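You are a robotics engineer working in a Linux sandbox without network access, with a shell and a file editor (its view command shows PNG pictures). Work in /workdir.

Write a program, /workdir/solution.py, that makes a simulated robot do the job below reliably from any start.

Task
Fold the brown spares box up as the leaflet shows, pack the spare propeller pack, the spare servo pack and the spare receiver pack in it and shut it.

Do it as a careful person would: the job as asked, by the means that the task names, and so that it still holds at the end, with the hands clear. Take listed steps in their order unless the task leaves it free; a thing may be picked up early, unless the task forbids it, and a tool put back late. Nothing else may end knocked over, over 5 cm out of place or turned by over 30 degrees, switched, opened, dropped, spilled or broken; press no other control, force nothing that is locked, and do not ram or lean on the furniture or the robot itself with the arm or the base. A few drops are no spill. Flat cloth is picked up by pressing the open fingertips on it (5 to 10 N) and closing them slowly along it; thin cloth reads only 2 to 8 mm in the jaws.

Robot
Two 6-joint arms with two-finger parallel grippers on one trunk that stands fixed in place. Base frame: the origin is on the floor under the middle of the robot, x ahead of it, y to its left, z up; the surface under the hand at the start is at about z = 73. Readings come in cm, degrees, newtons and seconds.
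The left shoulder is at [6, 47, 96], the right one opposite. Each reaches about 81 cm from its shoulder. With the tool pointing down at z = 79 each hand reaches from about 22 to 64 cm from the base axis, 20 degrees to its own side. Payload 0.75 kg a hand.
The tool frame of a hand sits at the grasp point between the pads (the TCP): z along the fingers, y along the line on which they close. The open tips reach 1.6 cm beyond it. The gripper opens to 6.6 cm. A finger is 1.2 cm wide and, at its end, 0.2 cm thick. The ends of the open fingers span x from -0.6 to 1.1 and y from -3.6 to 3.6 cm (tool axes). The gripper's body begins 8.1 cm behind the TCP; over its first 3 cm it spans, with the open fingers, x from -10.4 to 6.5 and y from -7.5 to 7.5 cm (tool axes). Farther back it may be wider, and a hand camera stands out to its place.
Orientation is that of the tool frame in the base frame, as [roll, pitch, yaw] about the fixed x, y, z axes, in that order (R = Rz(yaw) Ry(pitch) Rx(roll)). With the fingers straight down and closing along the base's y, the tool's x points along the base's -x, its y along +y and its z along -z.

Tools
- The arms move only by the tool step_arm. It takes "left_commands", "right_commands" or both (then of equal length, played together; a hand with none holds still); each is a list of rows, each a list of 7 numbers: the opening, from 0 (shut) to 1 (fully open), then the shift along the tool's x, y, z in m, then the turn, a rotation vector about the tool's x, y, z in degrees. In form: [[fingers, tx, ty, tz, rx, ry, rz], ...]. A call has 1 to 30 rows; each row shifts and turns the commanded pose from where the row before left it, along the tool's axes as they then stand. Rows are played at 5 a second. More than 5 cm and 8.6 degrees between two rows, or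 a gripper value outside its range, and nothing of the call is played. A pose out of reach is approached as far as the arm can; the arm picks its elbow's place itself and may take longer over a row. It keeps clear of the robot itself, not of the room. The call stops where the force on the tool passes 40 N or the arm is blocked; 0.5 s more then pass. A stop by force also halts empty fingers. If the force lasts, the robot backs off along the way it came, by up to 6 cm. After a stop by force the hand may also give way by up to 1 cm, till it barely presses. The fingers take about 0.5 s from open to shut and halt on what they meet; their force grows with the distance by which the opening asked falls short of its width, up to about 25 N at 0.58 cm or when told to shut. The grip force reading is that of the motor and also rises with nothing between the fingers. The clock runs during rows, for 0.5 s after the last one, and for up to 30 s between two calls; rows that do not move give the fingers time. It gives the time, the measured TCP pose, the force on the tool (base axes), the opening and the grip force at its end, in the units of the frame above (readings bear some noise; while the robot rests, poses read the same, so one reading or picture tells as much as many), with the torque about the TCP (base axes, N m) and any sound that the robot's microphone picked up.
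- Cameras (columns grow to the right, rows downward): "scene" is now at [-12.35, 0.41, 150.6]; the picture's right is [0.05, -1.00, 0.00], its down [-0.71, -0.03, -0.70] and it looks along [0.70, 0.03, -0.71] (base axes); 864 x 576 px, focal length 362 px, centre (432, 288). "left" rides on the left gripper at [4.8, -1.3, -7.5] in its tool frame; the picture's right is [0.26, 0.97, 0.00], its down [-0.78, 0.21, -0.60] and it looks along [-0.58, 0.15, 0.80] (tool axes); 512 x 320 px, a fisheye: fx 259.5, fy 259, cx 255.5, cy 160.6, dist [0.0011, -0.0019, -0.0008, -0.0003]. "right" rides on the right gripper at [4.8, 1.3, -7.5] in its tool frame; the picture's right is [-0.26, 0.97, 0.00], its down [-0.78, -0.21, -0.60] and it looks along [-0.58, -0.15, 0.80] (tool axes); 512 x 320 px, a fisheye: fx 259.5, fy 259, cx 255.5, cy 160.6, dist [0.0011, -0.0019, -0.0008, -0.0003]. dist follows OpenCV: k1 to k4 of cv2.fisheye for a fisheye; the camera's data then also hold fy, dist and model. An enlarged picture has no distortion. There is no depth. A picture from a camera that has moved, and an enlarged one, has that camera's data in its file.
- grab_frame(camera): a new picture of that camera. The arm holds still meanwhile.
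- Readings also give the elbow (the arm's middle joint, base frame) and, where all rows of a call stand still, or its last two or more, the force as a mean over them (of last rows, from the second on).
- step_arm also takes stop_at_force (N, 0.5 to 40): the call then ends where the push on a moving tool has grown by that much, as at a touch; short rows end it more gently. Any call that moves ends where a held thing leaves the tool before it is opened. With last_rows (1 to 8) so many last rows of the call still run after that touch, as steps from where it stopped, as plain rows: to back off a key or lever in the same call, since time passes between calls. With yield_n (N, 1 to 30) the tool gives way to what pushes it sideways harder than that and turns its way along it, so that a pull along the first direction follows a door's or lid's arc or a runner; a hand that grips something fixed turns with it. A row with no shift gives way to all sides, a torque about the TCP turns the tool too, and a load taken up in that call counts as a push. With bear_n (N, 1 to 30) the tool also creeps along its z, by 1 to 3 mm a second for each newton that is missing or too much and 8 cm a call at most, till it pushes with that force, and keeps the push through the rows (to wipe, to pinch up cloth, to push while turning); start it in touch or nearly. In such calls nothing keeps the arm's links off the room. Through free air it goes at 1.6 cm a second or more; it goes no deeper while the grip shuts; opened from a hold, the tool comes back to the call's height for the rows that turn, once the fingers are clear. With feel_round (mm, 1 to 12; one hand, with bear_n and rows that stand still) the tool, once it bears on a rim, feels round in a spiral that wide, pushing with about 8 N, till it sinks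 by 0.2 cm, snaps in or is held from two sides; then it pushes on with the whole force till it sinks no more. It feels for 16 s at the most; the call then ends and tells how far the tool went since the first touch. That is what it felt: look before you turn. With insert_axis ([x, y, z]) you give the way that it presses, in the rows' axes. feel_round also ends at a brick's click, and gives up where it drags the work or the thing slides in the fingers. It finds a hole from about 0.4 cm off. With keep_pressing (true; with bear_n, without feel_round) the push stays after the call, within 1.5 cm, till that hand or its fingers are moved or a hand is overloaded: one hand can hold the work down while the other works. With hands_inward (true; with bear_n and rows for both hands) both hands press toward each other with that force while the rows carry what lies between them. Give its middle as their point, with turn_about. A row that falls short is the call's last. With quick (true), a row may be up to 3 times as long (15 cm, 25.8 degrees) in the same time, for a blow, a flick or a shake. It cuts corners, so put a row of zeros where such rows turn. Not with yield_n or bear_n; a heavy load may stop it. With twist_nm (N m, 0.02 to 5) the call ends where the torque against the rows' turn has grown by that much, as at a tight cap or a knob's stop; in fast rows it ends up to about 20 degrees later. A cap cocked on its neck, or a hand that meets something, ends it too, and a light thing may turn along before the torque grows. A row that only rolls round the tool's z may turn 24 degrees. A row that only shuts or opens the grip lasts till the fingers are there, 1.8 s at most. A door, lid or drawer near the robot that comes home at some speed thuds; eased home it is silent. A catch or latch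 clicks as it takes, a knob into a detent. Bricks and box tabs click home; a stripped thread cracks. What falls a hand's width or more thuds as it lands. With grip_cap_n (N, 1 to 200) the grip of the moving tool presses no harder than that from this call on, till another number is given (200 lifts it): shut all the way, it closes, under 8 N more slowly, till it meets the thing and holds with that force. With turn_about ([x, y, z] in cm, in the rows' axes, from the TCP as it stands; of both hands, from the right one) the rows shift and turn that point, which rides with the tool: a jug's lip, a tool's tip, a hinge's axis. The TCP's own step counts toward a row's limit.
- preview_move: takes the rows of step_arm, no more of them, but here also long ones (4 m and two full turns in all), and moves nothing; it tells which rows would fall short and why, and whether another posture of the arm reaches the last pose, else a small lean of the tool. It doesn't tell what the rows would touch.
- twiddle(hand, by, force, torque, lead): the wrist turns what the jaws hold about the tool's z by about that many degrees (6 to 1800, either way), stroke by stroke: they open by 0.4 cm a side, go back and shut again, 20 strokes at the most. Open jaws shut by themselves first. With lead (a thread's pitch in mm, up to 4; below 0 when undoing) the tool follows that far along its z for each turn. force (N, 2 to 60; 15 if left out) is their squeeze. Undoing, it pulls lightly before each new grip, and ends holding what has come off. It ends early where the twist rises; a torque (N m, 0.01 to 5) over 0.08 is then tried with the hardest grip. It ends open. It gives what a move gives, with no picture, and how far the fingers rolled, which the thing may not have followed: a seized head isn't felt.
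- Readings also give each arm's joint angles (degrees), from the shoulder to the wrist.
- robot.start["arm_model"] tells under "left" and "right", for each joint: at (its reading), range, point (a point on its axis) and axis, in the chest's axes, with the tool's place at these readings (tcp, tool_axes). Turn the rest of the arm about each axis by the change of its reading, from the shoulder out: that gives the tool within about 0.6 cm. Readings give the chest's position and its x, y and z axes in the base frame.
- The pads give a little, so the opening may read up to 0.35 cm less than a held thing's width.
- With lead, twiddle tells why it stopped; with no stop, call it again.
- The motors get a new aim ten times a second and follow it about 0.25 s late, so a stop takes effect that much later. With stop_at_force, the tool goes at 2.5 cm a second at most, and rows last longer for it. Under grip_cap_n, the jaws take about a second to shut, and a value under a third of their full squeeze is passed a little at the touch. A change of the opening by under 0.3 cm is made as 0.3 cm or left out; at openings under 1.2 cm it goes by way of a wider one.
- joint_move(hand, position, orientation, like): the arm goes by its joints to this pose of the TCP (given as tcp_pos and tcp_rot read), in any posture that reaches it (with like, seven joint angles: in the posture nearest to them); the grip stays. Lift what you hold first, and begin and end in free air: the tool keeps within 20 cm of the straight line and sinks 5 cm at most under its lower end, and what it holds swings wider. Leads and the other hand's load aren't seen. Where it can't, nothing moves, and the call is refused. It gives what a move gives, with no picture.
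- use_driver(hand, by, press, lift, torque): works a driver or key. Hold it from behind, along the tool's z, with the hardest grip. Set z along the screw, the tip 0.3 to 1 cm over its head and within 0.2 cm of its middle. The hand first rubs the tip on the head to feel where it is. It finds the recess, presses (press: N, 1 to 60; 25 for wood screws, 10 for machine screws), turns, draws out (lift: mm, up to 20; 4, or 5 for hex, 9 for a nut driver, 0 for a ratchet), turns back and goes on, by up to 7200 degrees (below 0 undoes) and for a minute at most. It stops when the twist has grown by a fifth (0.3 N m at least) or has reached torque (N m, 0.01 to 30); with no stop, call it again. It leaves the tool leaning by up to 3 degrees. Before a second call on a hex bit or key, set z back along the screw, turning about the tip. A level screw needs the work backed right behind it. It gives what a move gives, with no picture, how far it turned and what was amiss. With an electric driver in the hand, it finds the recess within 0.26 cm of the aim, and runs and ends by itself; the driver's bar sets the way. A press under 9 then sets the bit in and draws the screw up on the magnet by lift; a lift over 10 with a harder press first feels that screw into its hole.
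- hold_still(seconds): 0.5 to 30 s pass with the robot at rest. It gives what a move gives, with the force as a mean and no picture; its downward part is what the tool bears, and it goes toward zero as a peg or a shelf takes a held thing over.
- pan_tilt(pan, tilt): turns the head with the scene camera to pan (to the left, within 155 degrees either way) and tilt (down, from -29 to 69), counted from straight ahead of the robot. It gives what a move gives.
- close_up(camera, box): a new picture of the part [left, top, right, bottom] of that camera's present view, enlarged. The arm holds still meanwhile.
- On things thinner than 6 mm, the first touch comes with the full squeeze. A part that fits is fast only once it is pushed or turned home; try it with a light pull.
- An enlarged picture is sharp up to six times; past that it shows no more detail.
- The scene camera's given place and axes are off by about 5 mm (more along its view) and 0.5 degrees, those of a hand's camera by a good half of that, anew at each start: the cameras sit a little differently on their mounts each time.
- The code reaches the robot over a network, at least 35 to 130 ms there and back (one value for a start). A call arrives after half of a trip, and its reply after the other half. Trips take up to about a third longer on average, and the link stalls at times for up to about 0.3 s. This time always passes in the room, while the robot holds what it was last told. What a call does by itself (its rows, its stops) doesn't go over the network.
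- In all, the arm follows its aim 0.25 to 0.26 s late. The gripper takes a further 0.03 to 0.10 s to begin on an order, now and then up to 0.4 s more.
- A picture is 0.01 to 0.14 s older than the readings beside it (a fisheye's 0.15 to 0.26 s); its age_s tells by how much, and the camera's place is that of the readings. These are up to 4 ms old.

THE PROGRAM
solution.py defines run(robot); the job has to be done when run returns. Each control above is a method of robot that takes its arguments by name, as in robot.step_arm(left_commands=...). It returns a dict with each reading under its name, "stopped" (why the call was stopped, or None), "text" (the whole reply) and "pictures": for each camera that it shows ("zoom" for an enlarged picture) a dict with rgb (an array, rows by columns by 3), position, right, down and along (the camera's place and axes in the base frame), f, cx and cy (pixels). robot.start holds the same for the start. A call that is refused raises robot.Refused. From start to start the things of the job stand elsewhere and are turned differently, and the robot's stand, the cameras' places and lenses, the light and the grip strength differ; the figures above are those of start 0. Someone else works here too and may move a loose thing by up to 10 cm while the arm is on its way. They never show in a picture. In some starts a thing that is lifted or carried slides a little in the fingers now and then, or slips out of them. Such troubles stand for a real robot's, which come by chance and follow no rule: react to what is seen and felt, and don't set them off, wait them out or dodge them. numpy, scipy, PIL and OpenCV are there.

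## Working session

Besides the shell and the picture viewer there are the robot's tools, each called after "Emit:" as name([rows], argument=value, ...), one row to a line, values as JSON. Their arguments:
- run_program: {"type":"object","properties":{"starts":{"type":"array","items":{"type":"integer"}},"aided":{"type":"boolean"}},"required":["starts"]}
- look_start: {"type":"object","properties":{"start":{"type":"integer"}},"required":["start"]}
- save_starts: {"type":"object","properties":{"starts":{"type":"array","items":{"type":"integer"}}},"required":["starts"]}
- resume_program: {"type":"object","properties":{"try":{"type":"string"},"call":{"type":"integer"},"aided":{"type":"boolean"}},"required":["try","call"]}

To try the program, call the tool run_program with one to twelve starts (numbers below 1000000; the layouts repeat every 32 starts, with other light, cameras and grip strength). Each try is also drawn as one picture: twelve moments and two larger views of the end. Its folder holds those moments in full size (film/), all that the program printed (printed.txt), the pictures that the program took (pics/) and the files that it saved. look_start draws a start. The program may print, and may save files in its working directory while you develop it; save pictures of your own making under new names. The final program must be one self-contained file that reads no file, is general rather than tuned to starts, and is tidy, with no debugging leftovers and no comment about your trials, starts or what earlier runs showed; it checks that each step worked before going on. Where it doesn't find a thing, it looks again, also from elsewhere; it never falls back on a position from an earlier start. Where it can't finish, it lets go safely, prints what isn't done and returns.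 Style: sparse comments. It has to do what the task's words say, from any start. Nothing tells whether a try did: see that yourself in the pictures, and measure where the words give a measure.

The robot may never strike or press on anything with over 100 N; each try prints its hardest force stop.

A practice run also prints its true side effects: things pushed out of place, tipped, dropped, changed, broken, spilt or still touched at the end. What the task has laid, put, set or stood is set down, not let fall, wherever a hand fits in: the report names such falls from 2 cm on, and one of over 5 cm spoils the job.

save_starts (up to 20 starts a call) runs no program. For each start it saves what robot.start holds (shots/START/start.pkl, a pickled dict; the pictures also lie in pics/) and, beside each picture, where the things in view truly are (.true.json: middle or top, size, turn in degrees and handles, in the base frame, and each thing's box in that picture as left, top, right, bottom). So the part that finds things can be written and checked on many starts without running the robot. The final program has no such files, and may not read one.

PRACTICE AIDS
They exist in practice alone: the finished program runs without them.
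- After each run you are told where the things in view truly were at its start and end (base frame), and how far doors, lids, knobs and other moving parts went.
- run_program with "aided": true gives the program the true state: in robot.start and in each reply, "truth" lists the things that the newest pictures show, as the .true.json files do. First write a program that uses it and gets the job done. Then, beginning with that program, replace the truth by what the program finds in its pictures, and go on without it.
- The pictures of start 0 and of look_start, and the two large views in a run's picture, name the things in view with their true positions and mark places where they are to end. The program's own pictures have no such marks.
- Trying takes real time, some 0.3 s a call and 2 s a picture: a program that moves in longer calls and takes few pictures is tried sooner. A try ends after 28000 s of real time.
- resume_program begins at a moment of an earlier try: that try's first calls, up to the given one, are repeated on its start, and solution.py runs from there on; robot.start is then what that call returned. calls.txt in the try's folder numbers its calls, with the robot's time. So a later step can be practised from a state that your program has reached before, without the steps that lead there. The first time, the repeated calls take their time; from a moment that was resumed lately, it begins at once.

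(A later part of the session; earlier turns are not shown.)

```bash
cd /workdir && cat src/e_job.py src/f_fold.py
```

```text
LOOKS = ((0, 90, -110), (28, 50, -55), (50, 95, 0), (22, 115, 55), (42, 90, 120), (5, 90, 10), (45, 78, 60), (35, 100, -70), (15, 10, 120))
REACH = 55.5
BODY = np.vstack([block(np.linspace(-4, 2, 3), np.linspace(-7.5, 7.5, 7), (-7.3, -11)), block(np.linspace(-11, 6.5, 8), (-2.5, 2.5), (-7, -14)),
                  block((-2, 2), (-5.5, 5.5), (-2, -5))]) - TIP


def within_reach(h, tip, R):
    """The same fingertip place, with the tool leaning toward the shoulder as far as that takes."""
    axis = np.cross(tip - h.chain.s, UP)
    for lean in range(0, 60, 2):
        S = spin(axis, lean) @ R
        if np.linalg.norm(tip - S[:, 2] * (HAND + TIP[2]) - h.chain.s) < REACH:
            break
    return dict(tip=tip, R=S)


def apart(pose, other):
    return np.linalg.norm(pose[:2] - other[:2]) + 20 * abs(wrap(np.radians(pose[2] - other[2])))


class Job:
    def __init__(self, robot):
        self.rig, self.box, self.table = Rig(robot, robot.start), Box(), None
        self.packs = [Pack('servo', (6, 4.5, 2), 0), Pack('receiver', (7, 4.5, 2), 2), Pack('propeller', (13.5, 4, 1.8), 1)]
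        self.scene = self.holding = self.laden = None

    def fly(self, h, tip, R, finger=0, **_):
        """Goes by the joints; a swing far out to the side is drawn in, clear of the furniture beside the table."""
        if h.tip[0] > 40 and max(h.tip[1] * h.side, tip[1] * h.side) > 27:
            self.rig.jump(h, **within_reach(h, np.array([33, h.tip[1], TABLE + 24]), h.R))
        self.rig.jump(h, tip - R[:, 1] * finger * JAW, R)

    def rest(self, *hands):
        for h in hands or self.rig.hands:
            self.fly(h, np.array([23, 40. * h.side, 102]), tool(-UP, [0, 1, 0]))

    def inboard(self, tip, R):
        """The fingertip place, shifted till the hand is over the table: furniture stands close beside its far part."""
        X, table = tip + BODY @ R.T, self.table
        y = X[X[:, 0] > table.near + 22.5, 1]
        return tip + [0, max(0, table.right + .5 - y.min(initial=0)) - max(0, y.max(initial=0) - table.left + .5), 0]

    def travel(self, h, tip, R):
        """Comes down to a hovering pose from above everything."""
        tip = self.inboard(tip, R)
        self.fly(h, **within_reach(h, np.array([min(tip[0], 32), tip[1], TABLE + 24]), R))
        self.rig.go(h, [dict(within_reach(h, place, R), speed=16) for place in (tip * [1, 1, 0] + (TABLE + 22) * UP, tip)])

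    def nudge(self, h, way, **options):
        try:
            self.rig.go(h, [dict(within_reach(h, h.tip + way, h.R), speed=6)], **options)
        except Stuck:
            self.rig.sync()

    def withdraw(self):
        """Sets down what is carried, lets go, and backs both hands off."""
        rig = self.rig
        rig.sync()
        if self.laden:
            self.nudge(self.laden, (TABLE + .6 - self.laden.tip[2]) * UP, stop_at_force=8)
        self.holding = self.laden = None
        rig.move(*[[dict(grip=min(1, h.gap / OPEN + .3)), dict(rows=4)] for h in rig.hands])
        for h in rig.hands:
            for way in (-5 * h.R[:, 2], 7 * UP):
                if h.tip[2] < TABLE + 24:
                    self.nudge(h, way)
        self.rest()

    def zoom(self, X):
        picture = self.scene
        v = (X @ self.rig.flip - picture['position']) @ np.c_[picture['right'], picture['down'], picture['along']]
        uv = v[:, :2] / v[:, 2:] * picture['f'] + [picture['cx'], picture['cy']]
        half = max(50, (np.ptp(uv, axis=0) / [3, 2]).max() + 8) * np.array([1.5, 1])
        middle = np.clip((uv.min(0) + uv.max(0)) / 2, half, picture['rgb'].shape[1::-1] - half)
        frame = np.clip(np.r_[middle - half, middle + half], 0, picture['rgb'].shape[1::-1] * 2).astype(int).tolist()
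        return View(self.rig, self.rig.call('close_up', camera='scene', box=frame)['pictures']['zoom'])

    def overview(self):
        return self.zoom(block((22, 72), (-54, 54), [TABLE]))

    def view_from(self, h):
        return View(self.rig, self.rig.call('grab_frame', camera=h.name)['pictures'][h.name], h)

    def look(self, *hands, scans=()):
        """Updates the box's pose and creases; each scan lists the angles that some creases may have."""
        box = self.box
        pose, angles = box.pose, dict(box.angles)
        for attempt in range(3):
            if attempt == 2:
                self.withdraw()
            if attempt:
                box.sweep(self.overview(), scans[0][::len(scans[0]) // 9 + 1] if scans else [{}], 42)
            X = np.vstack([X for option in [{}] + [scan[k] for scan in scans for k in (0, len(scan) // 2, -1)]
                           for X in corners(shape_of(box.pose, {**box.angles, **option}))])
            views = [self.zoom(X)] + [self.view_from(h) for h in hands if attempt < 2]
            box.fit(views, (2, 1, .5), False)
            for scan in scans:
                box.scan(views, scan)
            if box.fit(views) > .5:
                if attempt == 2:
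                    raise Stuck('the box was lost from sight')
                return
            box.pose, box.angles = pose, dict(angles)
        raise Stuck('the box is not to be seen')

    def approach(self, *stations, scans=()):
        """Sends hands to their stations, and looks from there."""
        pose = self.box.pose
        for h, station in stations:
            self.fly(h, **station)
        self.look(*(h for h, _ in stations), scans=scans)
        if apart(pose, self.box.pose) > 2.5:
            raise Stuck('the box has moved')
        return self.box.frame()

    def survey(self):
        """Finds the blank. One that lies the other way round is worked as in a mirror."""
        rig = self.rig = Rig(self.rig.robot, self.rig.last)
        box = self.box
        rig.call('pan_tilt', pan=0, tilt=55)
        self.rest()
        self.scene = rig.call('grab_frame', camera='scene')['pictures']['scene']
        box.sweep(self.overview())
        if np.cos(np.radians(box.pose[2])) > 0:
            self.rig = Rig(rig.robot, rig.last, mirrored=True)
            box.pose = box.pose * [1, -1, -1] + [0, 0, 180]
        box.pose[2] %= 360
        view = self.zoom(np.vstack(corners(box.shape())))
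        for reach in (2, 1, .5):
            adjust(self.rig, box, [Edges(box.shape(), view, reach)])

    def map_table(self):
        self.table = Table(self.overview(), np.array([self.box.pose] + [pack.pose for pack in self.packs]))

    def calibrate(self):
        """Looks at the flat blank from many sides, to learn where the hands and the cameras truly are."""
        rig, box = self.rig, self.box
        self.look()
        found = list(box.found)
        for h in rig.hands:
            rig.go(h, [dict(grip=1)])
            aim = box.frame()[0](0, 4 - 10 * h.side)
            aim[:2] = np.clip(aim[:2], (37, -14), (40, 14)) * [1, 0] + [0, h.side * np.clip(aim[1] * h.side, 5, 16)]
            for lean, heading, roll in LOOKS:
                R = tool(tan(lean) * rz(-np.radians(heading) * h.side)[:, 0] - UP, [0, 1, 0])
                R = R @ rz(np.radians(roll) * h.side - h.joints(aim - 16 * R[:, 2], R)[5])
                rig.jump(h, **within_reach(h, aim + R @ [3, 0, -16], R))
                rig.call('hold_still', seconds=.5)
                edges = register(box.shape(), self.view_from(h))
                if edges:
                    found.append(edges)
                    if sum(e.view.hand is h for e in found) in (1, 3):
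                        adjust(rig, box, found)
            self.rest(h)
        error = adjust(rig, box, found)
        rig.sync()
        pose = box.pose
        self.look()
        if error > .06 or apart(pose, box.pose) > .4 or any(sum(e.view.hand is h for e in found) < 5 for h in rig.hands):
            raise Stuck('the pictures do not agree')


PIN = 21
ROLLED = [dict(front=48., top=angle, inner=angle + 3) for angle in np.arange(10., 70, 5)] + [dict(front=90., top=78., inner=101.)]
FAR_SIDE, BACK_PLACE, WING_PLACE, LID_PLACE = np.array([(37, 2.5, 180), (36.5, 2, 180), (38, 3, 180), (37, 3.5, 172)])


def side_place(job, s):
    table = job.table
    return np.array([max(43.5, table.near + 15.4), np.clip((table.left + table.right) / 2 + 9, 3, 6), 180]) if s > 0 else FAR_SIDE


def drag(job, goal, slack=1.5):
    """Slides the blank under two fingertips."""
    rig, box = job.rig, job.box
    A, B = rig.hands
    spots = {A: (0, -4), B: (0, 20)}

    def stance(h, pose, z):
        G = rz(np.radians(pose[2]))
        return within_reach(h, np.array([*pose[:2], TABLE + z]) + G @ [*spots[h], 0], tool(G[:, 1] * h.side * tan(20) - UP, -h.side * G[:, 0]))
    for more in (0, 0, .7, 1.5):
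        if apart(box.pose, goal) < slack + more:
            return
        job.approach(*((h, stance(h, box.pose, 11)) for h in (B, A)))
        ways = {h: stance(h, goal, 0)['tip'] - stance(h, box.pose, 0)['tip'] for h in (A, B)}
        longest, paths = max(map(np.linalg.norm, ways.values())), []
        for h, way in ways.items():
            down = 3.5 + 7 * (np.linalg.norm(way) / longest) ** 2
            paths.append([dict(stance(h, box.pose, 1.5), grip=0), dict(stance(h, box.pose, .3), speed=3), dict(force=-down * UP, rows=4), dict(rows=1)] +
                         [dict(stance(h, box.pose + (goal - box.pose) * share, .3), force=down * (min(.55, .2 * k + .2) * way / max(1, np.linalg.norm(way)) - UP))
                          for k, share in enumerate(np.linspace(0, 1, int(longest) + 4)[1:])] + [dict(rows=2)])
        rig.move(*[path[:4] for path in paths])
        rig.move(*[path[4:] for path in paths])
        note(job, 'drag', (A.at - A.tip) * 10, A.felt, (B.at - B.tip) * 10, B.felt)
        rig.move(*[[dict(force=NONE), within_reach(h, h.tip + 4 * UP, h.R), dict(within_reach(h, h.tip + 11 * UP, h.R), grip=1)] for h in (A, B)])
        box.pose = goal
        job.look()
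    if apart(box.pose, goal) > slack + 2:
        raise Stuck('the blank does not slide')


def pin_station(box, y, x=0):
    P, ex, ey = box.frame()
    return dict(tip=P(x, y, 10), R=tool(-ey * .9 - UP, ex))


def pin(job, y, force, x=0):
    """Hand B holds the blank down with its fingertips."""
    P, B = job.box.frame()[0], job.rig.B
    job.rig.go(B, [dict(tip=P(x, y, 1.7), grip=1), dict(tip=P(x, y, .4), speed=3), dict(force=-5 * UP), dict(rows=1)])
    job.rig.go(B, [dict(tip=B.at, force=-force * UP)])


def unpin(job):
    return [dict(force=NONE), dict(tip=job.rig.B.tip + 7 * UP + 2 * job.box.frame()[2]), dict(tip=job.rig.B.tip + 11 * UP + 5 * job.box.frame()[2], grip=1)]


class Side:
    """The outer finger of hand A at one of the two sides; x counts outward."""
    WIDTH, PUSH = 4.75, 15

    def __init__(self, job, s):
        self.job, self.rig, self.s, self.edge, self.floor = job, job.rig, s, 13.2, 0

    def at(self, x, z, **more):
        (P, ex, ey), s = self.job.box.frame(), self.s
        R = tool(-s * ex * tan(12) + ey * tan(12 if s > 0 else 20) - UP, ex - s * ey * tan(15))
        return dict(tip=P(s * x, -4.5, z), R=R, finger=s, **more)

    def push(self, inward, up):
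        return -inward * self.s * self.job.box.frame()[1] + up * UP

    def where(self):
        P, ex, _ = self.job.box.frame()
        p = self.rig.A.finger(self.s) - P(0, 0)
        return self.s * p @ ex, p[2]

    def lift(self):
        """Breaks the crease: pushed square against the cut edge, the pad lifts it by friction. Tells how far it rose."""
        rig, at, push, A = self.rig, self.at, self.push, self.rig.A
        ey = self.job.box.frame()[2]
        level = wanted = push(self.PUSH, 0) + (.5 if self.s > 0 else -3) * ey
        rig.move([dict(grip=1), at(14.4, 1.5), at(14.4, .1, speed=3), dict(force=-6 * UP), dict(rows=2)])
        self.floor = self.where()[1]
        rig.move([at(13.2, self.floor, force=push(3, -6), speed=3), dict(force=level - 6 * UP, rows=4), dict(rows=1)],
                 [dict(rows=3), dict(force=push(-.68 * self.PUSH, -PIN), rows=4)])
        rig.move([dict(tip=A.at, force=level - 2 * UP, rows=3), dict(rows=1)])
        edge, start, angle, extra = self.where()[0], A.at, 0, 2 + self.s
        note(self.job, 'edge', self.floor, self.where(), A.felt, rig.B.felt)
        log = []
        for _ in range(12):
            aim = angle + 4
            sn, cs = sincos(aim)
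            up = (min(7, aim / 2) - self.PUSH * sn) / cs + extra
            rig.move([dict(tip=start + push(self.WIDTH * (1 - cs), self.WIDTH * sn), force=level + up * UP, rows=3), dict(rows=1)])
            x, z = self.where()
            risen = np.degrees(np.arcsin(np.clip((z - self.floor) / self.WIDTH, 0, 1)))
            log.append(f'{risen:.0f}:' + fmt([-A.felt @ push(1, 0), -A.felt @ ey]).replace(' ', ','))
            if edge - x > self.WIDTH * (1 - sincos(risen)[1]) + 1.8:
                break
            angle = risen
            if angle > 18:
                break
            level = level + .4 * (wanted + A.felt) * [1, 1, 0]
            extra += np.clip(.25 * (aim - angle), -1, .8)
        note(self.job, 'lift', *log, edge - x, extra, (rig.B.at - rig.B.tip) * 10, peek=A)
        rig.move([dict(force=NONE), at(14.4, 2.6, speed=5), at(14.4, 10)], [dict(force=-PIN * UP, rows=2)])
        return angle

    def swept(self, a):
        sn, cs = sincos(a)
        z = np.interp(a, [15, 45, 75], [0, 2, 3.2]) if a < 78 else 3.3 * sn
        x = self.WIDTH * cs - (self.WIDTH * sn - z) * tan(12) if a < 78 else 3.3 * cs
        force = self.push(np.interp(a, [15, 45, 75, 135], [13, 10, 8, 7]), np.interp(a, [15, 25, 45, 75, 135], [0, 6, 2, -1, -9]))
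        return self.at(8.9 + x, self.floor + z, grip=np.interp(a, [60, 90], [1, .6]), force=force + (1 + self.s) * self.job.box.frame()[2], speed=3)

    def sweep(self, start, depth):
        """Turns the side far over, as it springs back, and presses it that much deeper than it first goes."""
        rig, at, A = self.rig, self.at, self.rig.A
        if start < 45:
            rig.move([at(14.3, 1.5, grip=1), at(14.3, .1, speed=3), dict(force=-5 * UP), dict(rows=1)])
            self.floor = self.where()[1]
            rig.move([at(13, self.floor, speed=3), dict(force=self.push(12, -4))], [dict(force=self.push(-6, -PIN))])
        else:
            rig.move([at(12, 10, grip=1), at(12, 3, speed=6)], [dict(force=self.push(-6, -PIN))])
        for angles in ((15, 22, 30), (45, 60), (75, 90, 105), (120, 133))[2 * (start >= 45):]:
            rig.move([self.swept(a) for a in angles] + [dict(rows=1)])
            note(self.job, ' ', angles[-1], self.where(), A.felt, (rig.B.at - rig.B.tip) * 10)
        rig.move([dict(rows=4)])
        x, z = self.where()
        log = []
        for _ in range(15 if z > 1.5 else 0):
            rig.move([dict(force=A.force - 1.3 * UP, tip=A.tip + self.push(.04, -.05)), dict(rows=1)])
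            log.append(z - self.where()[1])
            if z - self.where()[1] > depth or A.felt[2] > 28:
                break
        note(self.job, 'pressed', x, z, self.where(), len(log), log[-3:], A.felt, peek=A)
        rig.move([dict(self.swept(120), force=self.push(3, 0)), dict(self.swept(100), force=NONE), at(10.5, 4, speed=4, grip=.8), at(11, 12, grip=1)],
                 [dict(force=-PIN * UP)])


def fold_side(job, s):
    rig, box, side = job.rig, job.box, Side(job, s)
    name, ears = ('side', s), [('front ear', s), ('back ear', s)]
    if box.angles[name] > 84:
        return
    drag(job, side_place(job, s))
    job.approach((rig.A, side.at(14.4, 10)), (rig.B, pin_station(box, -.5, s)))
    if box.angles[name] < 12:
        pin(job, -.5, PIN, s)
        risen = side.lift()
        rig.move([], unpin(job))
        job.look(rig.A, scans=[span(name, 0, 24)])
        if risen < 16.5 and box.angles[name] < 5:
            raise Stuck('the side stays flat')
    depth = .55
    for _ in range(3):
        pin(job, 1.5, PIN, -s)
        side.sweep(box.angles[name], depth)
        rig.move([], unpin(job))
        box.angles.update(dict.fromkeys(ears, -25))
        job.look(rig.A, scans=[span(name, 0, 108)] + [span(ear, -45, 15) for ear in ears])
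        if not 20 < box.angles[name] < 84:
            break
        depth += .03 * (87 - box.angles[name]) * (box.angles[name] > 70)
    if box.angles[name] < 84:
        raise Stuck('the side does not stand')


def twist_ear(job, h, name, s):
    """Grips an ear from above, turns it right back onto its side, and lets it spring out to square."""
    rig, box, ear = job.rig, job.box, (name, s)
    P, ex, ey = box.frame()
    end, reach = (-1, 4.5) if name == 'front ear' else (1, 4.2)

    def pose(a, back=0, **more):
        up = spin(-s * ey, 91) @ ex * s
        flap = spin(end * s * up, a) @ ey * end
        return dict(tip=P(8.65 * s, 8.82 * end, .15) + up * (2.7 + back) + flap * reach, R=tool(-up, np.cross(up, flap) * flip), **more)

    def stroke():
        """The angles that the wrist's roll allows, from near the ear's own on."""
        angles = np.linspace(box.angles[ear], 160, 21)
        free = np.array([abs(h.joints(w['tip'], w['R'])[5]) < 2.95 for w in map(pose, angles)])
        first = free.argmax()
        return angles[first:][np.minimum.accumulate(free[first:])] if free.any() and angles[first] < angles[0] + 20 else angles[:1]
    strokes = {}
    for flip in (1, -1):
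        strokes[flip] = stroke()
    flip = max(strokes, key=lambda flip: 2 * strokes[flip][-1] - strokes[flip][0])
    P, ex, ey = job.approach((h, pose(strokes[flip][0], 8)), scans=[span(ear, -45, 120)])
    angles = stroke()
    if len(angles) < 6:
        raise Stuck(f'the wrist cannot turn the {name}')
    rig.go(h, [pose(angles[0], 4, grip=.7), pose(angles[0], speed=6), dict(grip=0, rows=3), dict(rows=2)])
    if h.gap < .08:
        raise Stuck(f'the {name} is not in the jaws')
    rig.go(h, [pose(a) for a in angles[1:]] + [dict(rows=1)])
    note(job, 'ear', h.gap, h.felt, angles[[0, -1]], peek=h)
    rig.call('hold_still', seconds=3)
    rest = box.angles[ear] = angles[0] + (angles[-1] - angles[0]) / 2 if angles[-1] < 120 else angles[-1] - 70
    rig.go(h, [pose(a) for a in np.linspace(angles[-1], rest, 6)[1:]] + [dict(grip=.3), dict(rows=2), pose(rest, 4), pose(rest, 8, grip=1)])
    job.look(h, scans=[span(ear, -20, 130)])


def fold_ear(job, h, name, s):
    for _ in range(3):
        if job.box.angles[name, s] > 83:
            return
        twist_ear(job, h, name, s)
    if job.box.angles[name, s] < 80:
        raise Stuck(f'the {name} springs back')


def fold_front_ear(job, s):
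    drag(job, FAR_SIDE)
    job.approach((job.rig.B, pin_station(job.box, 11.5)))
    pin(job, 11.5, 15)
    fold_ear(job, job.rig.A, 'front ear', s)
    job.rig.move([], unpin(job))


def lift_front(job):
    """Bends the inner wall's end off the table, so that a finger can get under it."""
    rig, box = job.rig, job.box
    A, B = rig.hands
    P, ex, ey = box.frame()
    length, push = 9.5, 13

    def at(y, z, **more):
        return dict(tip=P(0, y, z), R=tool(ey * tan(11) - UP, -ey), finger=1, **more)
    P, ex, ey = job.approach((A, at(-20.2, 11)), (B, pin_station(box, 3)))
    pin(job, 3, PIN)
    rig.move([dict(grip=1), at(-20.2, 1.5), at(-20.2, .1, speed=3), dict(force=-6 * UP), dict(rows=2)])
    floor = A.finger(1)[2] - TABLE
    rig.move([at(-18.7, floor, force=4 * ey - 5 * UP, speed=3), dict(force=push * ey - 5 * UP, rows=4), dict(rows=2)],
             [dict(rows=3), dict(force=-PIN * UP - .3 * push * ey, rows=4)])
    edge = (A.finger(1) - P(0, 0)) @ ey

    def lift(a):
        sn, cs = sincos(a)
        return at(edge + length * (1 - cs), floor + length * sn, force=push * (ey * cs - UP * sn) + min(a / 15, 1) * 5.5 * (UP * cs + ey * sn), speed=4)
    rig.move([lift(a) for a in (0, 5, 10, 15, 20)] + [dict(rows=1)])
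    note(job, 'front lift', floor, edge, A.finger(1)[2] - TABLE, A.felt, peek=A)
    rig.move([dict(force=NONE), at(-20.5, 5.5), at(-20.5, 11)], [dict(force=-PIN * UP)])
    rig.move([], unpin(job))
    box.angles.update(top=10, inner=2)
    job.look(A, scans=[span('top', 0, 30)])


def raise_front(job):
    rig, box = job.rig, job.box
    A, B = rig.hands
    P, ex, ey = box.frame()

    def at(y, z, lean, gap, fy=0, fz=0, speed=4):
        return dict(tip=P(0, y, z), R=tool(ey * tan(lean) - UP, -ey), finger=1, grip=gap / OPEN, force=fy * ey + fz * UP, speed=speed)

    def held(a, b, push):
        (sa, ca), (sb, cb) = sincos(a), sincos(b)
        return at(-9.15 - 4.7 * ca - 2.8 * cb + .3 * cb, 4.7 * sa + 2.8 * sb - .1, 89 - b, 0, push * sa, push * ca, 6)
    P, ex, ey = job.approach((A, at(-20.3, 10, 34, OPEN)), (B, pin_station(box, 5)))
    pin(job, 5, 11)
    rig.move([dict(grip=1), at(-20.2, 1.3, 34, OPEN, speed=8), at(-20.2, 0, 34, OPEN, 0, -3, 3), dict(rows=1)])
    z = A.finger(1)[2] - TABLE + .15
    rig.move([at(y, z, 34, OPEN, speed=3) for y in (-20.2, -17.4)])
    rig.move([at(-16.8, .6, 34, 5, 4, 3), at(-16, 1.5, 34, 3.5, 4, 3), at(-15.5, 2, 34, 2, 4, 3), dict(rows=1), at(-15.5, 2.2, 34, 0, 3, 3), dict(rows=3)])
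    note(job, 'scoop', z, A.gap, A.felt, peek=A)
    if not .08 < A.gap < 1.2:
        raise Stuck('the inner wall is not in the jaws')
    for rows in (((15, 55, 5), (30, 60, 6), (45, 70, 6)), ((60, 78, 6), (72, 88, 5), (82, 100, 4))):
        rig.move([held(*row) for row in rows] + [dict(rows=2)])
    note(job, 'raised', A.gap, A.felt, peek=A)
    rig.move([dict(rows=8), at(-10.5, 6.8, 4, 2, 2), at(-12.9, 6.2, 19, 4), at(-16.7, 5.6, 29, 6, speed=6), at(-20, 11, 35, 6, speed=10)])
    rig.move([], unpin(job))
    box.angles.update(front=45, top=15, inner=3)
    job.look(A, scans=[span('front', 0, 70)])


def fold_front_wall(job):
    if job.box.angles['front'] < 35:
        drag(job, FAR_SIDE, 3)
        lift_front(job)
        raise_front(job)
    if job.box.angles['front'] < 35:
        raise Stuck('the front wall stays down')


def roll_front(job):
    """Rolls the inner wall over the ears, and pinches it home."""
    rig, box = job.rig, job.box
    A, B = rig.hands
    P, ex, ey = box.frame()

    def at(y, z, lean, gap, fy=0, fz=0, speed=4):
        return dict(tip=P(0, y, z), R=tool(ey * tan(lean) - UP, -ey), finger=-1, grip=gap / OPEN, force=fy * ey + fz * UP, speed=speed)
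    P, ex, ey = job.approach((A, at(-19.2, 12.5, 40, 4)), (B, pin_station(box, 5)))
    pin(job, 5, 11)
    rig.clicks = 0
    rig.move([at(-19.2, 12.5, 40, 4), at(-19.2, 6, 41, 4, speed=10), at(-15.7, 5.8, 41, 4, speed=8)])
    rig.move([at(*row) for row in ((-12.7, 7.05, 41, 4, 3, 1), (-10.2, 7.55, 41, 4, 3, 0), (-8.5, 7.05, 37, 4.2, 3, -2))])
    rig.move([at(*row) for row in ((-7.5, 6, 26, 4.2, 3, -4), (-6.9, 4.7, 15, 4.3, 2, -6), (-6.35, 3.35, 4, 4.1, 2, -7), (-6, 2.2, -1, 3.7, 0, -6),
                                   (-6.2, 1.3, -1, 3.3, 0, -5), (-6.8, 1.1, -1, 2.6, 0, -3), (-7.5, 1.2, -1, 1.9), (-8.2, 1.4, -1, 1.2, 0, 1),
                                   (-8.5, 1.5, -1, 0, 0, 1))] + [dict(rows=2)])
    log = []
    for _ in range(5):
        rig.move([dict(force=NONE), dict(rows=7)])
        doubled = .6 < A.gap < 1.1
        log.append(A.gap)
        rig.move([dict(force=-28 * UP), dict(rows=4)])
        log.append(A.gap)
        if doubled:
            break
    note(job, 'pinched', log, A.felt, A.at[2] - TABLE, rig.last[A.name + '_gripper_force'], peek=A)
    rig.move([dict(force=-15 * UP), dict(grip=.2, rows=4), dict(force=NONE, grip=.4), dict(rows=3), dict(tip=A.tip + 10 * UP)], [dict(rows=20)] + unpin(job))
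    job.look(A, scans=[ROLLED])
    if box.angles['front'] < 80:
        raise Stuck('the inner wall springs out')
```

```bash
cd /workdir && cat src/g_back.py src/h_pack.py src/y_run.py src/z_main.py
```

```text
def hold_tray(job, x=0):
    """Takes the doubled front wall in hand A, at x along it."""
    rig, A = job.rig, job.rig.A
    if job.holding == x and .6 < A.gap < 1.3:
        return
    P, ex, ey = job.box.frame()

    def at(z, **more):
        return dict(tip=P(x, -8.8, z), R=tool(-UP - ex * x * .05, -ey), **more)
    release_tray(job)
    P, ex, ey = job.approach((A, at(11)))
    rig.move([dict(grip=.5), at(6), at(1.9, speed=6), dict(grip=0, rows=2), dict(force=-3 * UP, rows=3)])
    if not .6 < A.gap < 1.3:
        raise Stuck('the front wall is not in the jaws')
    job.holding = x


def release_tray(job):
    A = job.rig.A
    if job.holding is not None:
        job.holding = None
        job.rig.move([dict(force=NONE), dict(grip=.4), dict(rows=4), dict(tip=A.tip + 9 * UP)])
        job.look()


def carry(job, goal, x=0):
    rig, box, A = job.rig, job.box, job.rig.A
    for _ in range(4):
        if apart(box.pose, goal) < 1.2:
            return hold_tray(job, x)
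        hold_tray(job)
        G = rz(np.radians(goal[2] - box.pose[2]))
        tip = np.array([*goal[:2], TABLE]) + G @ (A.tip - box.frame()[0](0, 0))
        rig.move([dict(tip=A.tip + .7 * UP, force=NONE), dict(tip=tip + .7 * UP, R=G @ A.R, speed=5), dict(tip=tip), dict(force=-3 * UP), dict(rows=1)])
        box.pose = goal
        job.look()
    raise Stuck('the tray does not follow the hand')


def latch_front(job):
    """Presses on the front wall's top till both tabs have clicked into their slots."""
    rig, A = job.rig, job.rig.A

    def at(x, z, **more):
        return dict(tip=P(x, -8.7, z), R=tool(-UP, ex), **more)
    for x in (0, 3, -3):
        if rig.clicks >= 2:
            return
        P, ex, _ = job.box.frame()
        P, ex, _ = job.approach((A, at(x, 12)))
        rig.move([at(x, 6.5, grip=0), at(x, 5.2, speed=3), dict(force=-5 * UP), dict(rows=1)])
        for force in (12, 17, 21, 24, 27):
            if rig.clicks < 2 and A.at[2] > TABLE + 4.2:
                rig.move([dict(force=-force * UP), dict(rows=3)])
                note(job, 'latch', force, A.felt, A.at - P(0, 0)) if rig.clicks or force == 27 else None
        rig.move([dict(force=NONE), at(x, 11, grip=.5)])
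    if rig.clicks < 2:
        raise Stuck('the tabs do not click')


def fold_inner_wall(job):
    box = job.box
    if box.angles['front'] < 80:
        drag(job, FAR_SIDE, 3)
        roll_front(job)
    latch_front(job)
    held = {'front': 90, 'top': 80, 'inner': 99, **{(name, s): 90 for name in ('side', 'front ear') for s in (1, -1)}}
    box.angles.update(held)
    box.locked = set(held)


def fold_back_ear(job, s):
    carry(job, BACK_PLACE, -5.5 if s > 0 else 3)
    fold_ear(job, job.rig.B, 'back ear', s)
    job.rest(job.rig.B)


def lid_axes(box, angle):
    S = spin(box.frame()[1], angle)
    return S @ box.frame()[2], S[:, 2]


def lid_slope(box):
    """The slope of the line from the back wall's foot to the end of the lid."""
    return box.angles['back'] + box.angles['lid'] * .79


def fold_back_wall(job):
    """Tips the tray to get a finger under the lid's end, and swings the lid up under tension."""
    rig, box = job.rig, job.box
    A, B = rig.hands
    if box.angles['back'] > 25:
        return
    carry(job, LID_PLACE)
    P, ex, ey = box.frame()

    def under(y, z, gap=OPEN, **more):
        return dict(tip=P(0, y, z), R=tool(-ey * tan(35) - UP, -ey), finger=-1, grip=gap / OPEN, **more)

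    def lifted(b, gap):
        sn, cs = sincos(b)
        return under(9.15 + 23.1 * cs, 23.1 * sn, gap, speed=8)

    def held(b, back=0, gap=0, **more):
        d, n = lid_axes(box, min(b, 55 + b / 3))
        return dict(tip=P(0, 9.15, .15) + lid_axes(box, b)[0] * (23.3 + back), R=tool(-d, n), grip=gap / OPEN, **more)
    P, ex, ey = job.approach((B, under(36.2, 9)))
    rig.move([], [under(36.2, 1, speed=6), dict(rows=1)])
    flat, S = dict(tip=A.tip, R=A.R), spin(ex, 16)
    rig.move([dict(force=NONE), dict(tip=P(0, -9.3) + S @ (A.tip - P(0, -9.3)), R=S @ A.R), dict(rows=1)])
    rig.move([], [under(32.4, 1, speed=5)])
    rig.move([dict(rows=2), dict(flat, rows=6), dict(force=-5 * UP)], [lifted(b, OPEN) for b in (10, 20)])
    rig.move([], [lifted(b, gap) for b, gap in ((30, 5), (40, 3), (50, 1.5))] + [held(55), dict(rows=3)])
    note(job, 'lid', B.gap, B.felt, peek=B)
    if B.gap < .08:
        raise Stuck('the lid is not in the jaws')
    rig.move([], [held(b, force=2 * lid_axes(box, b)[0]) for b in (65, 75, 85, 93, 102)] + [dict(rows=1)])
    note(job, 'up', B.gap, B.felt, peek=B)
    rig.move([], [dict(rows=15)] + [held(b, force=NONE) for b in (90, 78, 65, 52, 44)] + [held(42, 0, 4), dict(rows=2), held(42, 7, 4)])
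    box.angles.update(back=32, lid=2)
    job.look(scans=[span('back', 0, 60)])
    if box.angles['back'] < 25:
        raise Stuck('the back wall stays down')


def fold_wing(job, s, top=156):
    """Lifts the lid by the wing, and turns the wing back onto it."""
    rig, box, B = job.rig, job.box, job.rig.B
    if box.angles['wing', s] > 80:
        return
    carry(job, WING_PLACE if s > 0 else LID_PLACE)
    P, ex, ey = box.frame()
    rest, start = lid_slope(box), box.angles['wing', s] * (box.angles['wing', s] > 35)

    def pose(b, a, back=0, **more):
        d = lid_axes(box, b + (b - rest) / 4)[0]
        hinge = P(8.25 * s, 9.15, .15) + 4.7 * lid_axes(box, b)[0] + np.interp(b, [48, 63], [12, 13.8]) * d
        tilt = np.interp(a, [50, 150], [8, 42]) if b > 55 else -4
        S, (d2, n2) = spin(-s * d, a), lid_axes(box, 70)
        if a and b < 55:
            hinge, tilt, (d2, n2) = hinge + 1.8 * d, 35, lid_axes(box, b)
        R = S @ tool(-d2 - s * ex * tan(tilt), -s * n2)
        return dict(tip=hinge + S @ (s * ex * 2.8) + back * (-R[:, 2] if a and b < 55 else d2), R=R, **more)
    P, ex, ey = job.approach((B, pose(rest, start, 10)))
    way = [pose(b, 0, speed=6) for b in (rest, 48, 56)] + [pose(63, 0, speed=6, grip=.4)] if start == 0 else [pose(rest, start, speed=6)]
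    rig.move([dict(force=-7 * UP)], [dict(grip=1)] + way + [dict(grip=0, rows=2), dict(rows=2)])
    note(job, 'wing', B.gap, B.felt)
    if B.gap < .08:
        raise Stuck('the wing is not in the jaws')
    rig.move([], [pose(63, a) for a in np.linspace(start, top, 13)[1:]] + [dict(rows=1)])
    note(job, 'turned', B.gap, B.felt, peek=B)
    rig.call('hold_still', seconds=3)
    rig.move([], [pose(63, a) for a in np.linspace(top, top - 55, 5)[1:]] + [dict(grip=.4), dict(rows=2), pose(63, top - 55, 8)])
    box.angles.update({('wing', s): 88, 'flap': -25})
    job.look(B, scans=[span('back', 20, 50), span('flap', -45, 9), span(('wing', s), 0, 120)])
    if box.angles['wing', s] < 80:
        raise Stuck('the wing springs back')


def fold_flap(job, top=102):
    rig, box, B = job.rig, job.box, job.rig.B
    if box.angles['flap'] > 42:
        return
    carry(job, LID_PLACE)
    P, ex, ey = box.frame()
    slope, start = lid_slope(box), max(0, box.angles['flap'])

    def pose(a, back=0, gap=0, **more):
        d, n = lid_axes(box, slope + a)
        return dict(tip=P(0, 9.15, .15) + lid_axes(box, slope)[0] * 22 + d * (1.1 + back), R=tool(-d, n), grip=gap / OPEN, **more)
    P, ex, ey = job.approach((B, pose(start, 8)))
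    rig.move([dict(force=-7 * UP)], [pose(start, 8, OPEN), pose(start, 0, OPEN, speed=6), pose(start, rows=4), dict(rows=2)])
    if B.gap < .08:
        raise Stuck('the flap is not in the jaws')
    rig.move([], [pose(a, force=2 * lid_axes(box, slope)[0]) for a in np.linspace(start, top, 8)[1:]] + [dict(rows=1)])
    note(job, 'flap', B.gap, B.felt, peek=B)
    rig.move([], [dict(rows=5)] + [pose(a, force=NONE) for a in (85, 70, 55)] + [pose(50, 0, 4), dict(rows=2), pose(50, 8, 4)])
    box.angles['flap'] = 52
    job.look(B, scans=[span('back', 20, 50), span('flap', -45, 90)])
    if box.angles['flap'] < 42:
        raise Stuck('the flap springs back')


SEATS = {'servo': (3.3, -3, 90), 'receiver': (-3.3, -3, 90), 'propeller': (0, 4.6, 0)}
LID_SCANS = [[dict(back=back, lid=whole - back) for whole in np.arange(28, 114, 1.5) for back in np.interp(whole, (33, 92), (33, 50)) + np.array([-5, 0, 5])] +
             [dict(back=88., lid=lid) for lid in np.arange(70, 96, 1.5)], span('flap', 0, 99)]


def distance_to(mask):
    return cv2.distanceTransform((mask == 0).astype(np.uint8), cv2.DIST_L2, 5) * CELL


def footprint(things, margin):
    mask = np.zeros(GRID.shape[:2], np.uint8)
    for X in things:
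        fill(mask, cv2.convexHull(X[:, :2].astype(np.float32))[:, 0], GRID[0, 0])
    return distance_to(mask) <= margin


def cells(X):
    k = np.clip(np.round((X[..., :2] - GRID[0, 0]) / CELL).astype(int), 0, np.array(GRID.shape[:2]) - 1)
    return k[..., 0], k[..., 1]


def hand_for(job, pack):
    return min(job.rig.hands, key=lambda h: np.linalg.norm(pack.pose[:2] - h.chain.s[:2]))


def find_pack(job, pack):
    """Looks with the head, then with the arms out of the way, then with each hand over its half of the table."""
    rig = job.rig
    if pack.find(job.overview()):
        return
    job.rest()
    if pack.find(job.overview()):
        return
    for h in rig.hands:
        for x, y in ((33, 36), (36, 24), (42, 14)):
            rig.jump(h, **within_reach(h, np.array([x, y * h.side, TABLE + 26]), tool(-UP, [0, 1, 0])))
            if pack.find(job.view_from(h)) or pack.find(job.overview()):
                return
        job.rest(h)
    raise Stuck(f'the {pack.name} pack is not to be seen')


def room(job, h, tip, R):
    """How far the open hand stays from the card, the leaflet and the robot, and within the table."""
    X = tip + BODY @ R.T
    rim = points(job.box.shape(), RIM_PANEL, RIM[:, 0])
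    foot = GRID[job.table.leaflet]
    leaflet = np.linalg.norm((X[:, :2] - (X[:, 2:] - TABLE) * [.2, 0])[:, None] - foot[::7], axis=2).min(initial=9)
    return min(np.linalg.norm(X[:, None] - rim[::3], axis=2).min(), leaflet, X[:, 0].min() - 14.3, 3 - np.linalg.norm(job.inboard(tip, R) - tip) / 2)


def grasps(h, tip, yaw):
    """The two upright tool turns that close across a pack lying at this yaw, if the wrist allows them."""
    turns = [tool(-UP, s * rz(np.radians(yaw))[:, 1]) for s in (1, -1)]
    return sorted((R for R in turns if abs(h.joints(tip, R)[5]) < 2.95), key=lambda R: abs(h.joints(tip, R)[5]))


def way_up(job, h, spot, R, height=9):
    """Waypoints from just over a pack up to that height, stepping in from the table's edge first."""
    return [dict(within_reach(h, tip, R), speed=7) for tip in (spot + 2.9 * UP, job.inboard(spot + 2.9 * UP, R), job.inboard(spot + height * UP, R))]


def pull_closer(job, h, pack):
    rig, (c, _) = job.rig, pack.axes()
    way = (h.chain.s - c) * [1, 1, 0]
    goal = c + unit(way * [1, .5, 0]) * (np.linalg.norm(way) - 51)
    R = within_reach(h, c + 2 * UP, tool(-UP, np.cross(way, UP)))['R']
    job.travel(h, c + 12 * UP, R)
    if not pack.find(job.view_from(h)) or np.linalg.norm(pack.axes()[0] - c) > 2:
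        return
    c, top = pack.axes()[0], pack.size[2] * UP
    rig.go(h, [dict(grip=0), dict(tip=c + top + 1.5 * UP, R=R), dict(tip=c + top, speed=3), dict(force=-4 * UP), dict(rows=1),
               dict(tip=goal + top, speed=4), dict(force=NONE), dict(tip=goal + 14 * UP)])


def pick(job, pack):
    """Takes the pack in the nearer hand, and returns that hand."""
    rig = job.rig
    find_pack(job, pack)
    for _ in range(6):
        h, (c, _) = hand_for(job, pack), pack.axes()
        if np.linalg.norm((c - h.chain.s)[:2]) > 56.5:
            pull_closer(job, h, pack)
            find_pack(job, pack)
            continue
        R = max(grasps(h, c + UP, pack.pose[2]), key=lambda R: room(job, h, c + UP, R))
        job.travel(h, c + 11 * UP + R[:, 0] * pack.size[0] / 3, R)
        rig.go(h, [dict(grip=1, rows=2), dict(rows=1)])
        before = pack.pose
        if not pack.find(job.view_from(h)):
            find_pack(job, pack)
        c, axes = pack.axes()
        if np.linalg.norm(before[:2] - c[:2]) > 2.5 or abs(axes[:, 1] @ R[:, 1]) < .9 or np.linalg.norm((h.tip - c)[:2]) > 11:
            continue
        R = tool(-UP, axes[:, 1] * np.sign(axes[:, 1] @ R[:, 1]))
        floor = CARD * in_tray(job, pack)
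        rig.go(h, way_up(job, h, c + floor * UP, R)[::-1] + [dict(tip=c + (floor + .6) * UP, speed=5), dict(grip=0, rows=3), dict(rows=2)])
        note(job, 'grip', pack.name, h.gap, h.felt)
        if holds(h, pack):
            job.laden = h
            return h
        rig.go(h, [dict(grip=1), dict(rows=3)] + way_up(job, h, c, R))
        find_pack(job, pack)
    raise Stuck(f'the {pack.name} pack does not come into the jaws')


def holds(h, pack):
    return abs(h.gap - pack.size[1] + .1) < .5


def set_down(job, h, pack, spot, yaw, height):
    """Carries the pack at that height to the spot, and opens once it bears on something."""
    rig, R0 = job.rig, h.R
    R = min(grasps(h, spot + UP, yaw), key=lambda R: abs(h.joints(spot + UP, R)[5] - h.q[5]) / 20 - room(job, h, spot + 2 * UP, R))
    turn = h.joints(spot + UP, R)[5] - h.q[5] - (h.joints(spot + UP, R)[0] - h.q[0])
    path, down = way_up(job, h, h.tip - .6 * UP, R0, height), way_up(job, h, spot, R, height)[::-1]
    start, end = path[-1]['tip'], down[0]['tip']
    for share in np.linspace(0, 1, 13)[1:]:
        S = R0 @ rz(turn * share)
        path.append(within_reach(h, job.inboard(start + (end - start) * share, S), S))
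    rig.go(h, path)
    if holds(h, pack):
        rig.go(h, down + [dict(tip=spot + .6 * UP, R=R, force=-2 * UP, speed=3), dict(rows=1)])
    note(job, 'set', h.gap, h.felt, h.at - h.tip)
    job.laden = None
    if not holds(h, pack):
        raise Stuck(f'the {pack.name} pack has slipped')
    rig.go(h, [dict(grip=min(1, (pack.size[1] + 1.2) / OPEN), rows=2), dict(rows=3), dict(force=NONE)] + way_up(job, h, spot, R, max(11, height)))


def work_area(job, margin):
    """What the blank and the fingers will sweep."""
    near, start = side_place(job, 1), job.box.pose
    path = [a + (b - a) * share for a, b in ((start, near), (near, FAR_SIDE)) for share in np.linspace(0, 1, 9)] + [BACK_PLACE]
    area = footprint([X for pose in path for X in corners(shape_of(pose, {}))], margin)
    for pose, x, y in ((near, (13, 16), (-7, -2)), (FAR_SIDE, (-16, -13), (-7, -2)), (FAR_SIDE, (-2, 2), (-23, -19)), (BACK_PLACE, (-2, 2), (34, 38.5))):
        area |= footprint([block(x, y, [0]) @ rz(np.radians(pose[2])).T + [*pose[:2], 0]], margin)
    return area


def in_the_way(job, pack, margin=1.4):
    return (work_area(job, margin) & footprint([pack.corners()], 0)).any()


def parking_place(job, pack):
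    """The nearest free place within reach, with wide margins if the table allows them."""
    h = hand_for(job, pack)
    spots = GRID[::2, ::2].reshape(-1, 2)
    spots = spots[(np.linalg.norm(spots - h.chain.s[:2], axis=1) < 55.5) & (spots[:, 0] > max(27, job.table.near + 2))]
    others = [other.corners() for other in job.packs if other is not pack]
    for margin in (1.8, 1, .4):
        taken = work_area(job, margin) | footprint(others, 1.5 + margin) | (distance_to(job.table.leaflet) < 4 + 2 * margin)
        clear, options = distance_to(taken | (distance_to(job.table.top) > 1.8 - margin)), []
        for yaw in (pack.pose[2], 0, 45, 90, 135):
            rim = (block(np.linspace(-.5, .5, 9), (-.5, 0, .5), [0]) * pack.size) @ rz(np.radians(yaw)).T
            gap = clear[cells(spots[:, None] + rim[:, :2])].min(1)
            cost = np.linalg.norm(spots - pack.pose[:2], axis=1) - 12 * np.minimum(gap, 2) + 100 * (gap == 0)
            options.append((cost.min(), *spots[cost.argmin()], yaw))
        cost, *pose = min(options)
        if cost < 60:
            return np.array(pose)
    raise Stuck(f'there is no room for the {pack.name} pack')


def park(job, pack):
    x, y, yaw = parking_place(job, pack)
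    h = pick(job, pack)
    set_down(job, h, pack, np.array([x, y, TABLE]), yaw, 4)
    job.rest(h)
    find_pack(job, pack)


def make_room(job):
    for pack in job.packs:
        find_pack(job, pack)
    job.map_table()
    for pack in job.packs:
        if in_the_way(job, pack):
            park(job, pack)


def in_tray(job, pack):
    P, ex, ey = job.box.frame()
    return bool((np.abs((pack.corners() - P(0, .2)) @ np.c_[ex, ey]) < 8.7).all())


def fetch_tray(job):
    if apart(job.box.pose, LID_PLACE) > 3:
        carry(job, LID_PLACE)
    release_tray(job)


def stow(job, pack):
    fetch_tray(job)
    job.rest()
    h = pick(job, pack)
    job.look()
    x, y, yaw = SEATS[pack.name]
    P, _, ey = job.box.frame()
    over_lid = (h.tip - P(0, 0)) @ ey > 9
    set_down(job, h, pack, P(x, y, CARD), job.box.pose[2] + yaw, np.vstack(corners(job.box.shape()))[:, 2].max() - TABLE + 3 if over_lid else 7.2)
    job.rest(h)
    job.look()
    find_pack(job, pack)


def opening(box):
    """The lid's slope, 0 when it is shut."""
    return np.degrees(np.arcsin((corners(box.shape())[NAMES.index('flap')][0, 2] - TABLE - 4.85) / 17.3))


def from_back(box, y, z, lean, fy=0, fz=0, speed=6):
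    P, _, ey = box.frame()
    return dict(tip=P(0, y, z), R=tool(-ey * tan(lean) - UP, -ey), grip=0, force=fy * ey + fz * UP, speed=speed)


def from_front(box, y, z, fy=0, fz=0, speed=3, lean=47, gap=3.6, finger=1):
    P, _, ey = box.frame()
    return dict(tip=P(0, y, z), R=tool(ey * tan(lean) - UP, -ey), grip=gap / OPEN, finger=finger, force=fy * ey + fz * UP, speed=speed)


def tip_lid(job):
    """Hand B tips the lid over till the wings are in, while A backs the tray."""
    rig, box = job.rig, job.box
    A, B = rig.hands
    front, back = functools.partial(from_front, box), functools.partial(from_back, box)

    def on_lid(slope, lean):
        sn, cs = sincos(slope)
        return back(9.05 - 5 * cs + .3 * sn, 4.85 + 5 * sn + .3 * cs, lean, -5 * sn, -6 * cs, 4)
    job.approach((A, front(-15, 11)), (B, back(38, 22, 78)))
    rig.move([front(-11.6, 3.3, speed=8, gap=0), front(-10, 3.3, gap=0)], [back(38, 22, 78), back(37, 9.2, 78, speed=10), back(25, 9.2, 78, speed=8)])
    rig.move([dict(rows=6), front(-9.7, 3.3, 2, gap=0)], [back(17.7, 11.2, 78), back(12.7, 11.2, 76), back(9.3, 10.2, 72, -3), dict(rows=1)])
    rig.move([], [on_lid(slope, lean) for slope, lean in ((80, 65), (65, 52), (50, 40), (35, 25), (27, 18))] + [dict(rows=1)])
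    rig.move([front(-12, 4, gap=0), front(-16, 8.5, speed=8), front(-15, 13.5, speed=8)])
    aim = 27
    box.angles.update(back=89, lid=69)
    for _ in range(4):
        job.look(A, scans=[span('lid', 45, 84)])
        note(job, 'opening', opening(box), B.felt)
        if abs(opening(box) - 21.5) < 2:
            return
        aim += np.clip(.8 * (21.5 - opening(box)), -6, 6)
        rig.move([], [on_lid(aim, 18), dict(rows=1)])
    raise Stuck('the lid does not come down')


def tuck_flap(job):
    """Hand A takes the lid over by the flap, and steers that in behind the front wall while B backs the tray."""
    rig, box = job.rig, job.box
    A, B = rig.hands
    front, back = functools.partial(from_front, box), functools.partial(from_back, box)
    P, _, ey = box.frame()
    spot = points(box.shape(), [NAMES.index('flap')], np.array([[0, 33.8, 0]]))[0] - P(0, 0)
    y, z = spot @ ey, spot[2]

    def keep_up(h):
        return h.force + np.clip(3 * (h.tip - h.at) @ ey, -2, 2) * ey
    rig.move([front(y - .5, z + 3, speed=6), front(y - .2, z + .4), front(y + .3, z - .1, 2, -1), dict(rows=1)])
    note(job, 'A on', (y, z), (A.at - A.tip) * 10, A.felt, peek=A)
    rig.move([], [dict(force=NONE), dict(tip=B.tip + 1.5 * UP), back(10.8, 7, 30), back(10.7, 4, 40), back(9.3, 3.8, 40, -3, speed=3), dict(rows=1)])
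    for y, z, gap in ((-8.3, z - .1, 3.6), (-7.7, z - .2, 3.6), (-7.5, 9, 3.6), (-7.6, 8.2, 3.5), (-7.7, 7.3, 3.3), (-7.8, 6.3, 2.9), (-7.9, 5.45, 2.5)):
        rig.move([dict(front(y, z, gap=gap), force=keep_up(A)), dict(rows=1)], [dict(force=keep_up(B)), dict(rows=1)])
        note(job, 'tuck', ((A.finger(1) - P(0, 0)) @ ey, A.finger(1)[2] - TABLE, A.force @ ey, -A.felt @ ey, (B.at - P(0, 0)) @ ey, B.force @ ey), peek=True)
    rig.move([front(-6.2, 7.2, 0, -1, lean=lean, gap=gap, finger=-1) for lean, gap in ((38, 2.7), (27, 3.2), (15, 4.5))], [back(9.35, 3.8, 40, -1)])
    box.angles.update(back=88, lid=84, flap=88)
    job.look(A, scans=[LID_SCANS[0][-18:], LID_SCANS[1]])
    if not tucked(box):
        raise Stuck('the flap is not inside')


def tucked(box):
    P, _, ey = box.frame()
    edge = corners(box.shape())[NAMES.index('flap')][1] - P(0, 0)
    return edge @ ey > -8.9 and edge[2] < 5.8


def lift_lid(job):
    """Hooks a flap that has stayed outside, and lets the lid spring open."""
    front = functools.partial(from_front, job.box, lean=60, gap=OPEN, speed=6)
    job.approach((job.rig.A, front(-16, 9)))
    job.rig.move([front(-14, 2.4), front(-9.5, 2.4), front(-9.4, 7), front(-8, 12), front(-7, 15), front(-15, 16)])
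    job.rest()
    job.look(scans=LID_SCANS)


def shut_lid(job):
    rig, box = job.rig, job.box
    front, back = functools.partial(from_front, box, lean=15, gap=4.5, finger=-1), functools.partial(from_back, box)
    if tucked(box):
        job.approach((rig.A, front(-6.3, 14)), (rig.B, back(13, 11, 40)))
        rig.move([front(-6.3, 9, speed=6)], [back(10.7, 4, 40), back(9.4, 3.8, 40, -1, speed=3)])
    else:
        if opening(box) < 30 and box.angles['back'] > 70:
            lift_lid(job)
        fetch_tray(job)
        tip_lid(job)
        tuck_flap(job)
    rig.move([front(-6.3, 5.1, 0, -3), dict(rows=2), front(-6.3, 5.1, 0, -6), dict(rows=3)])
    note(job, 'down', rig.A.felt, rig.A.finger(-1)[2] - TABLE, peek=True)
    rig.move([dict(force=NONE), front(-6.5, 8), front(-11, 15, speed=10)], [dict(force=NONE), back(12, 4, 40), back(16, 12, 40)])
    box.angles.update(back=88, lid=92, flap=85)
    job.rest()
    job.look(scans=LID_SCANS)
    if not tucked(box) or opening(box) > 2.5:
        raise Stuck('the lid does not stay down')


TRIES = 5


def get_bearings(job):
    job.survey()
    job.calibrate()


def both(text, step, name, low, high):
    """A step for the right part and then for the left one."""
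    def part(side, sign):
        return text.format(side), lambda job: step(job, sign * int(job.rig.flip[1, 1])), [span((name, s), low, high) for s in (1, -1)]
    return [part('right', 1), part('left', -1)]


def steps(job):
    """In the leaflet's order: what is done, how, and the angles that a failed try may leave."""
    return [('find the box', get_bearings, None),
            ('make room for folding', make_room, []),
            *both('fold up the {} side', fold_side, 'side', 0, 108),
            *both('fold in the {} front ear', fold_front_ear, 'front ear', -45, 130),
            ('fold up the front wall', fold_front_wall, [span('front', 0, 70), span('top', 0, 45)]),
            ('fold the top and the inner wall over, till the tabs click', fold_inner_wall, [ROLLED]),
            *both('fold in the {} back ear', fold_back_ear, 'back ear', -45, 130),
            ('fold up the back wall', fold_back_wall, [span('back', 0, 60), span('lid', 0, 60)]),
            *both('fold in the {} wing', fold_wing, 'wing', -9, 120),
            ('fold the flap', fold_flap, [span('flap', -9, 90)]),
            *((f'pack the {pack.name} pack', lambda job, pack=pack: stow(job, pack), []) for pack in job.packs),
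            ('shut the lid', shut_lid, LID_SCANS)]


def achieve(job, what, step, scans):
    """Tries a step till its checks pass, letting go and looking afresh in between."""
    for count in range(TRIES):
        try:
            if count:
                job.withdraw()
            if count and scans is not None:
                job.look(scans=scans)
            step(job)
            return True
        except Stuck as trouble:
            print(f'{what}: {trouble}')
    return False


def run(robot):
    job = Job(robot)
    left = steps(job)
    while left and achieve(job, *left[0]):
        left.pop(0)
    if left:
        with contextlib.suppress(Stuck):
            job.withdraw()
        print('Not done:', '; '.join(what for what, *_ in left))
    else:
        print('The box is folded, packed and shut.')
```

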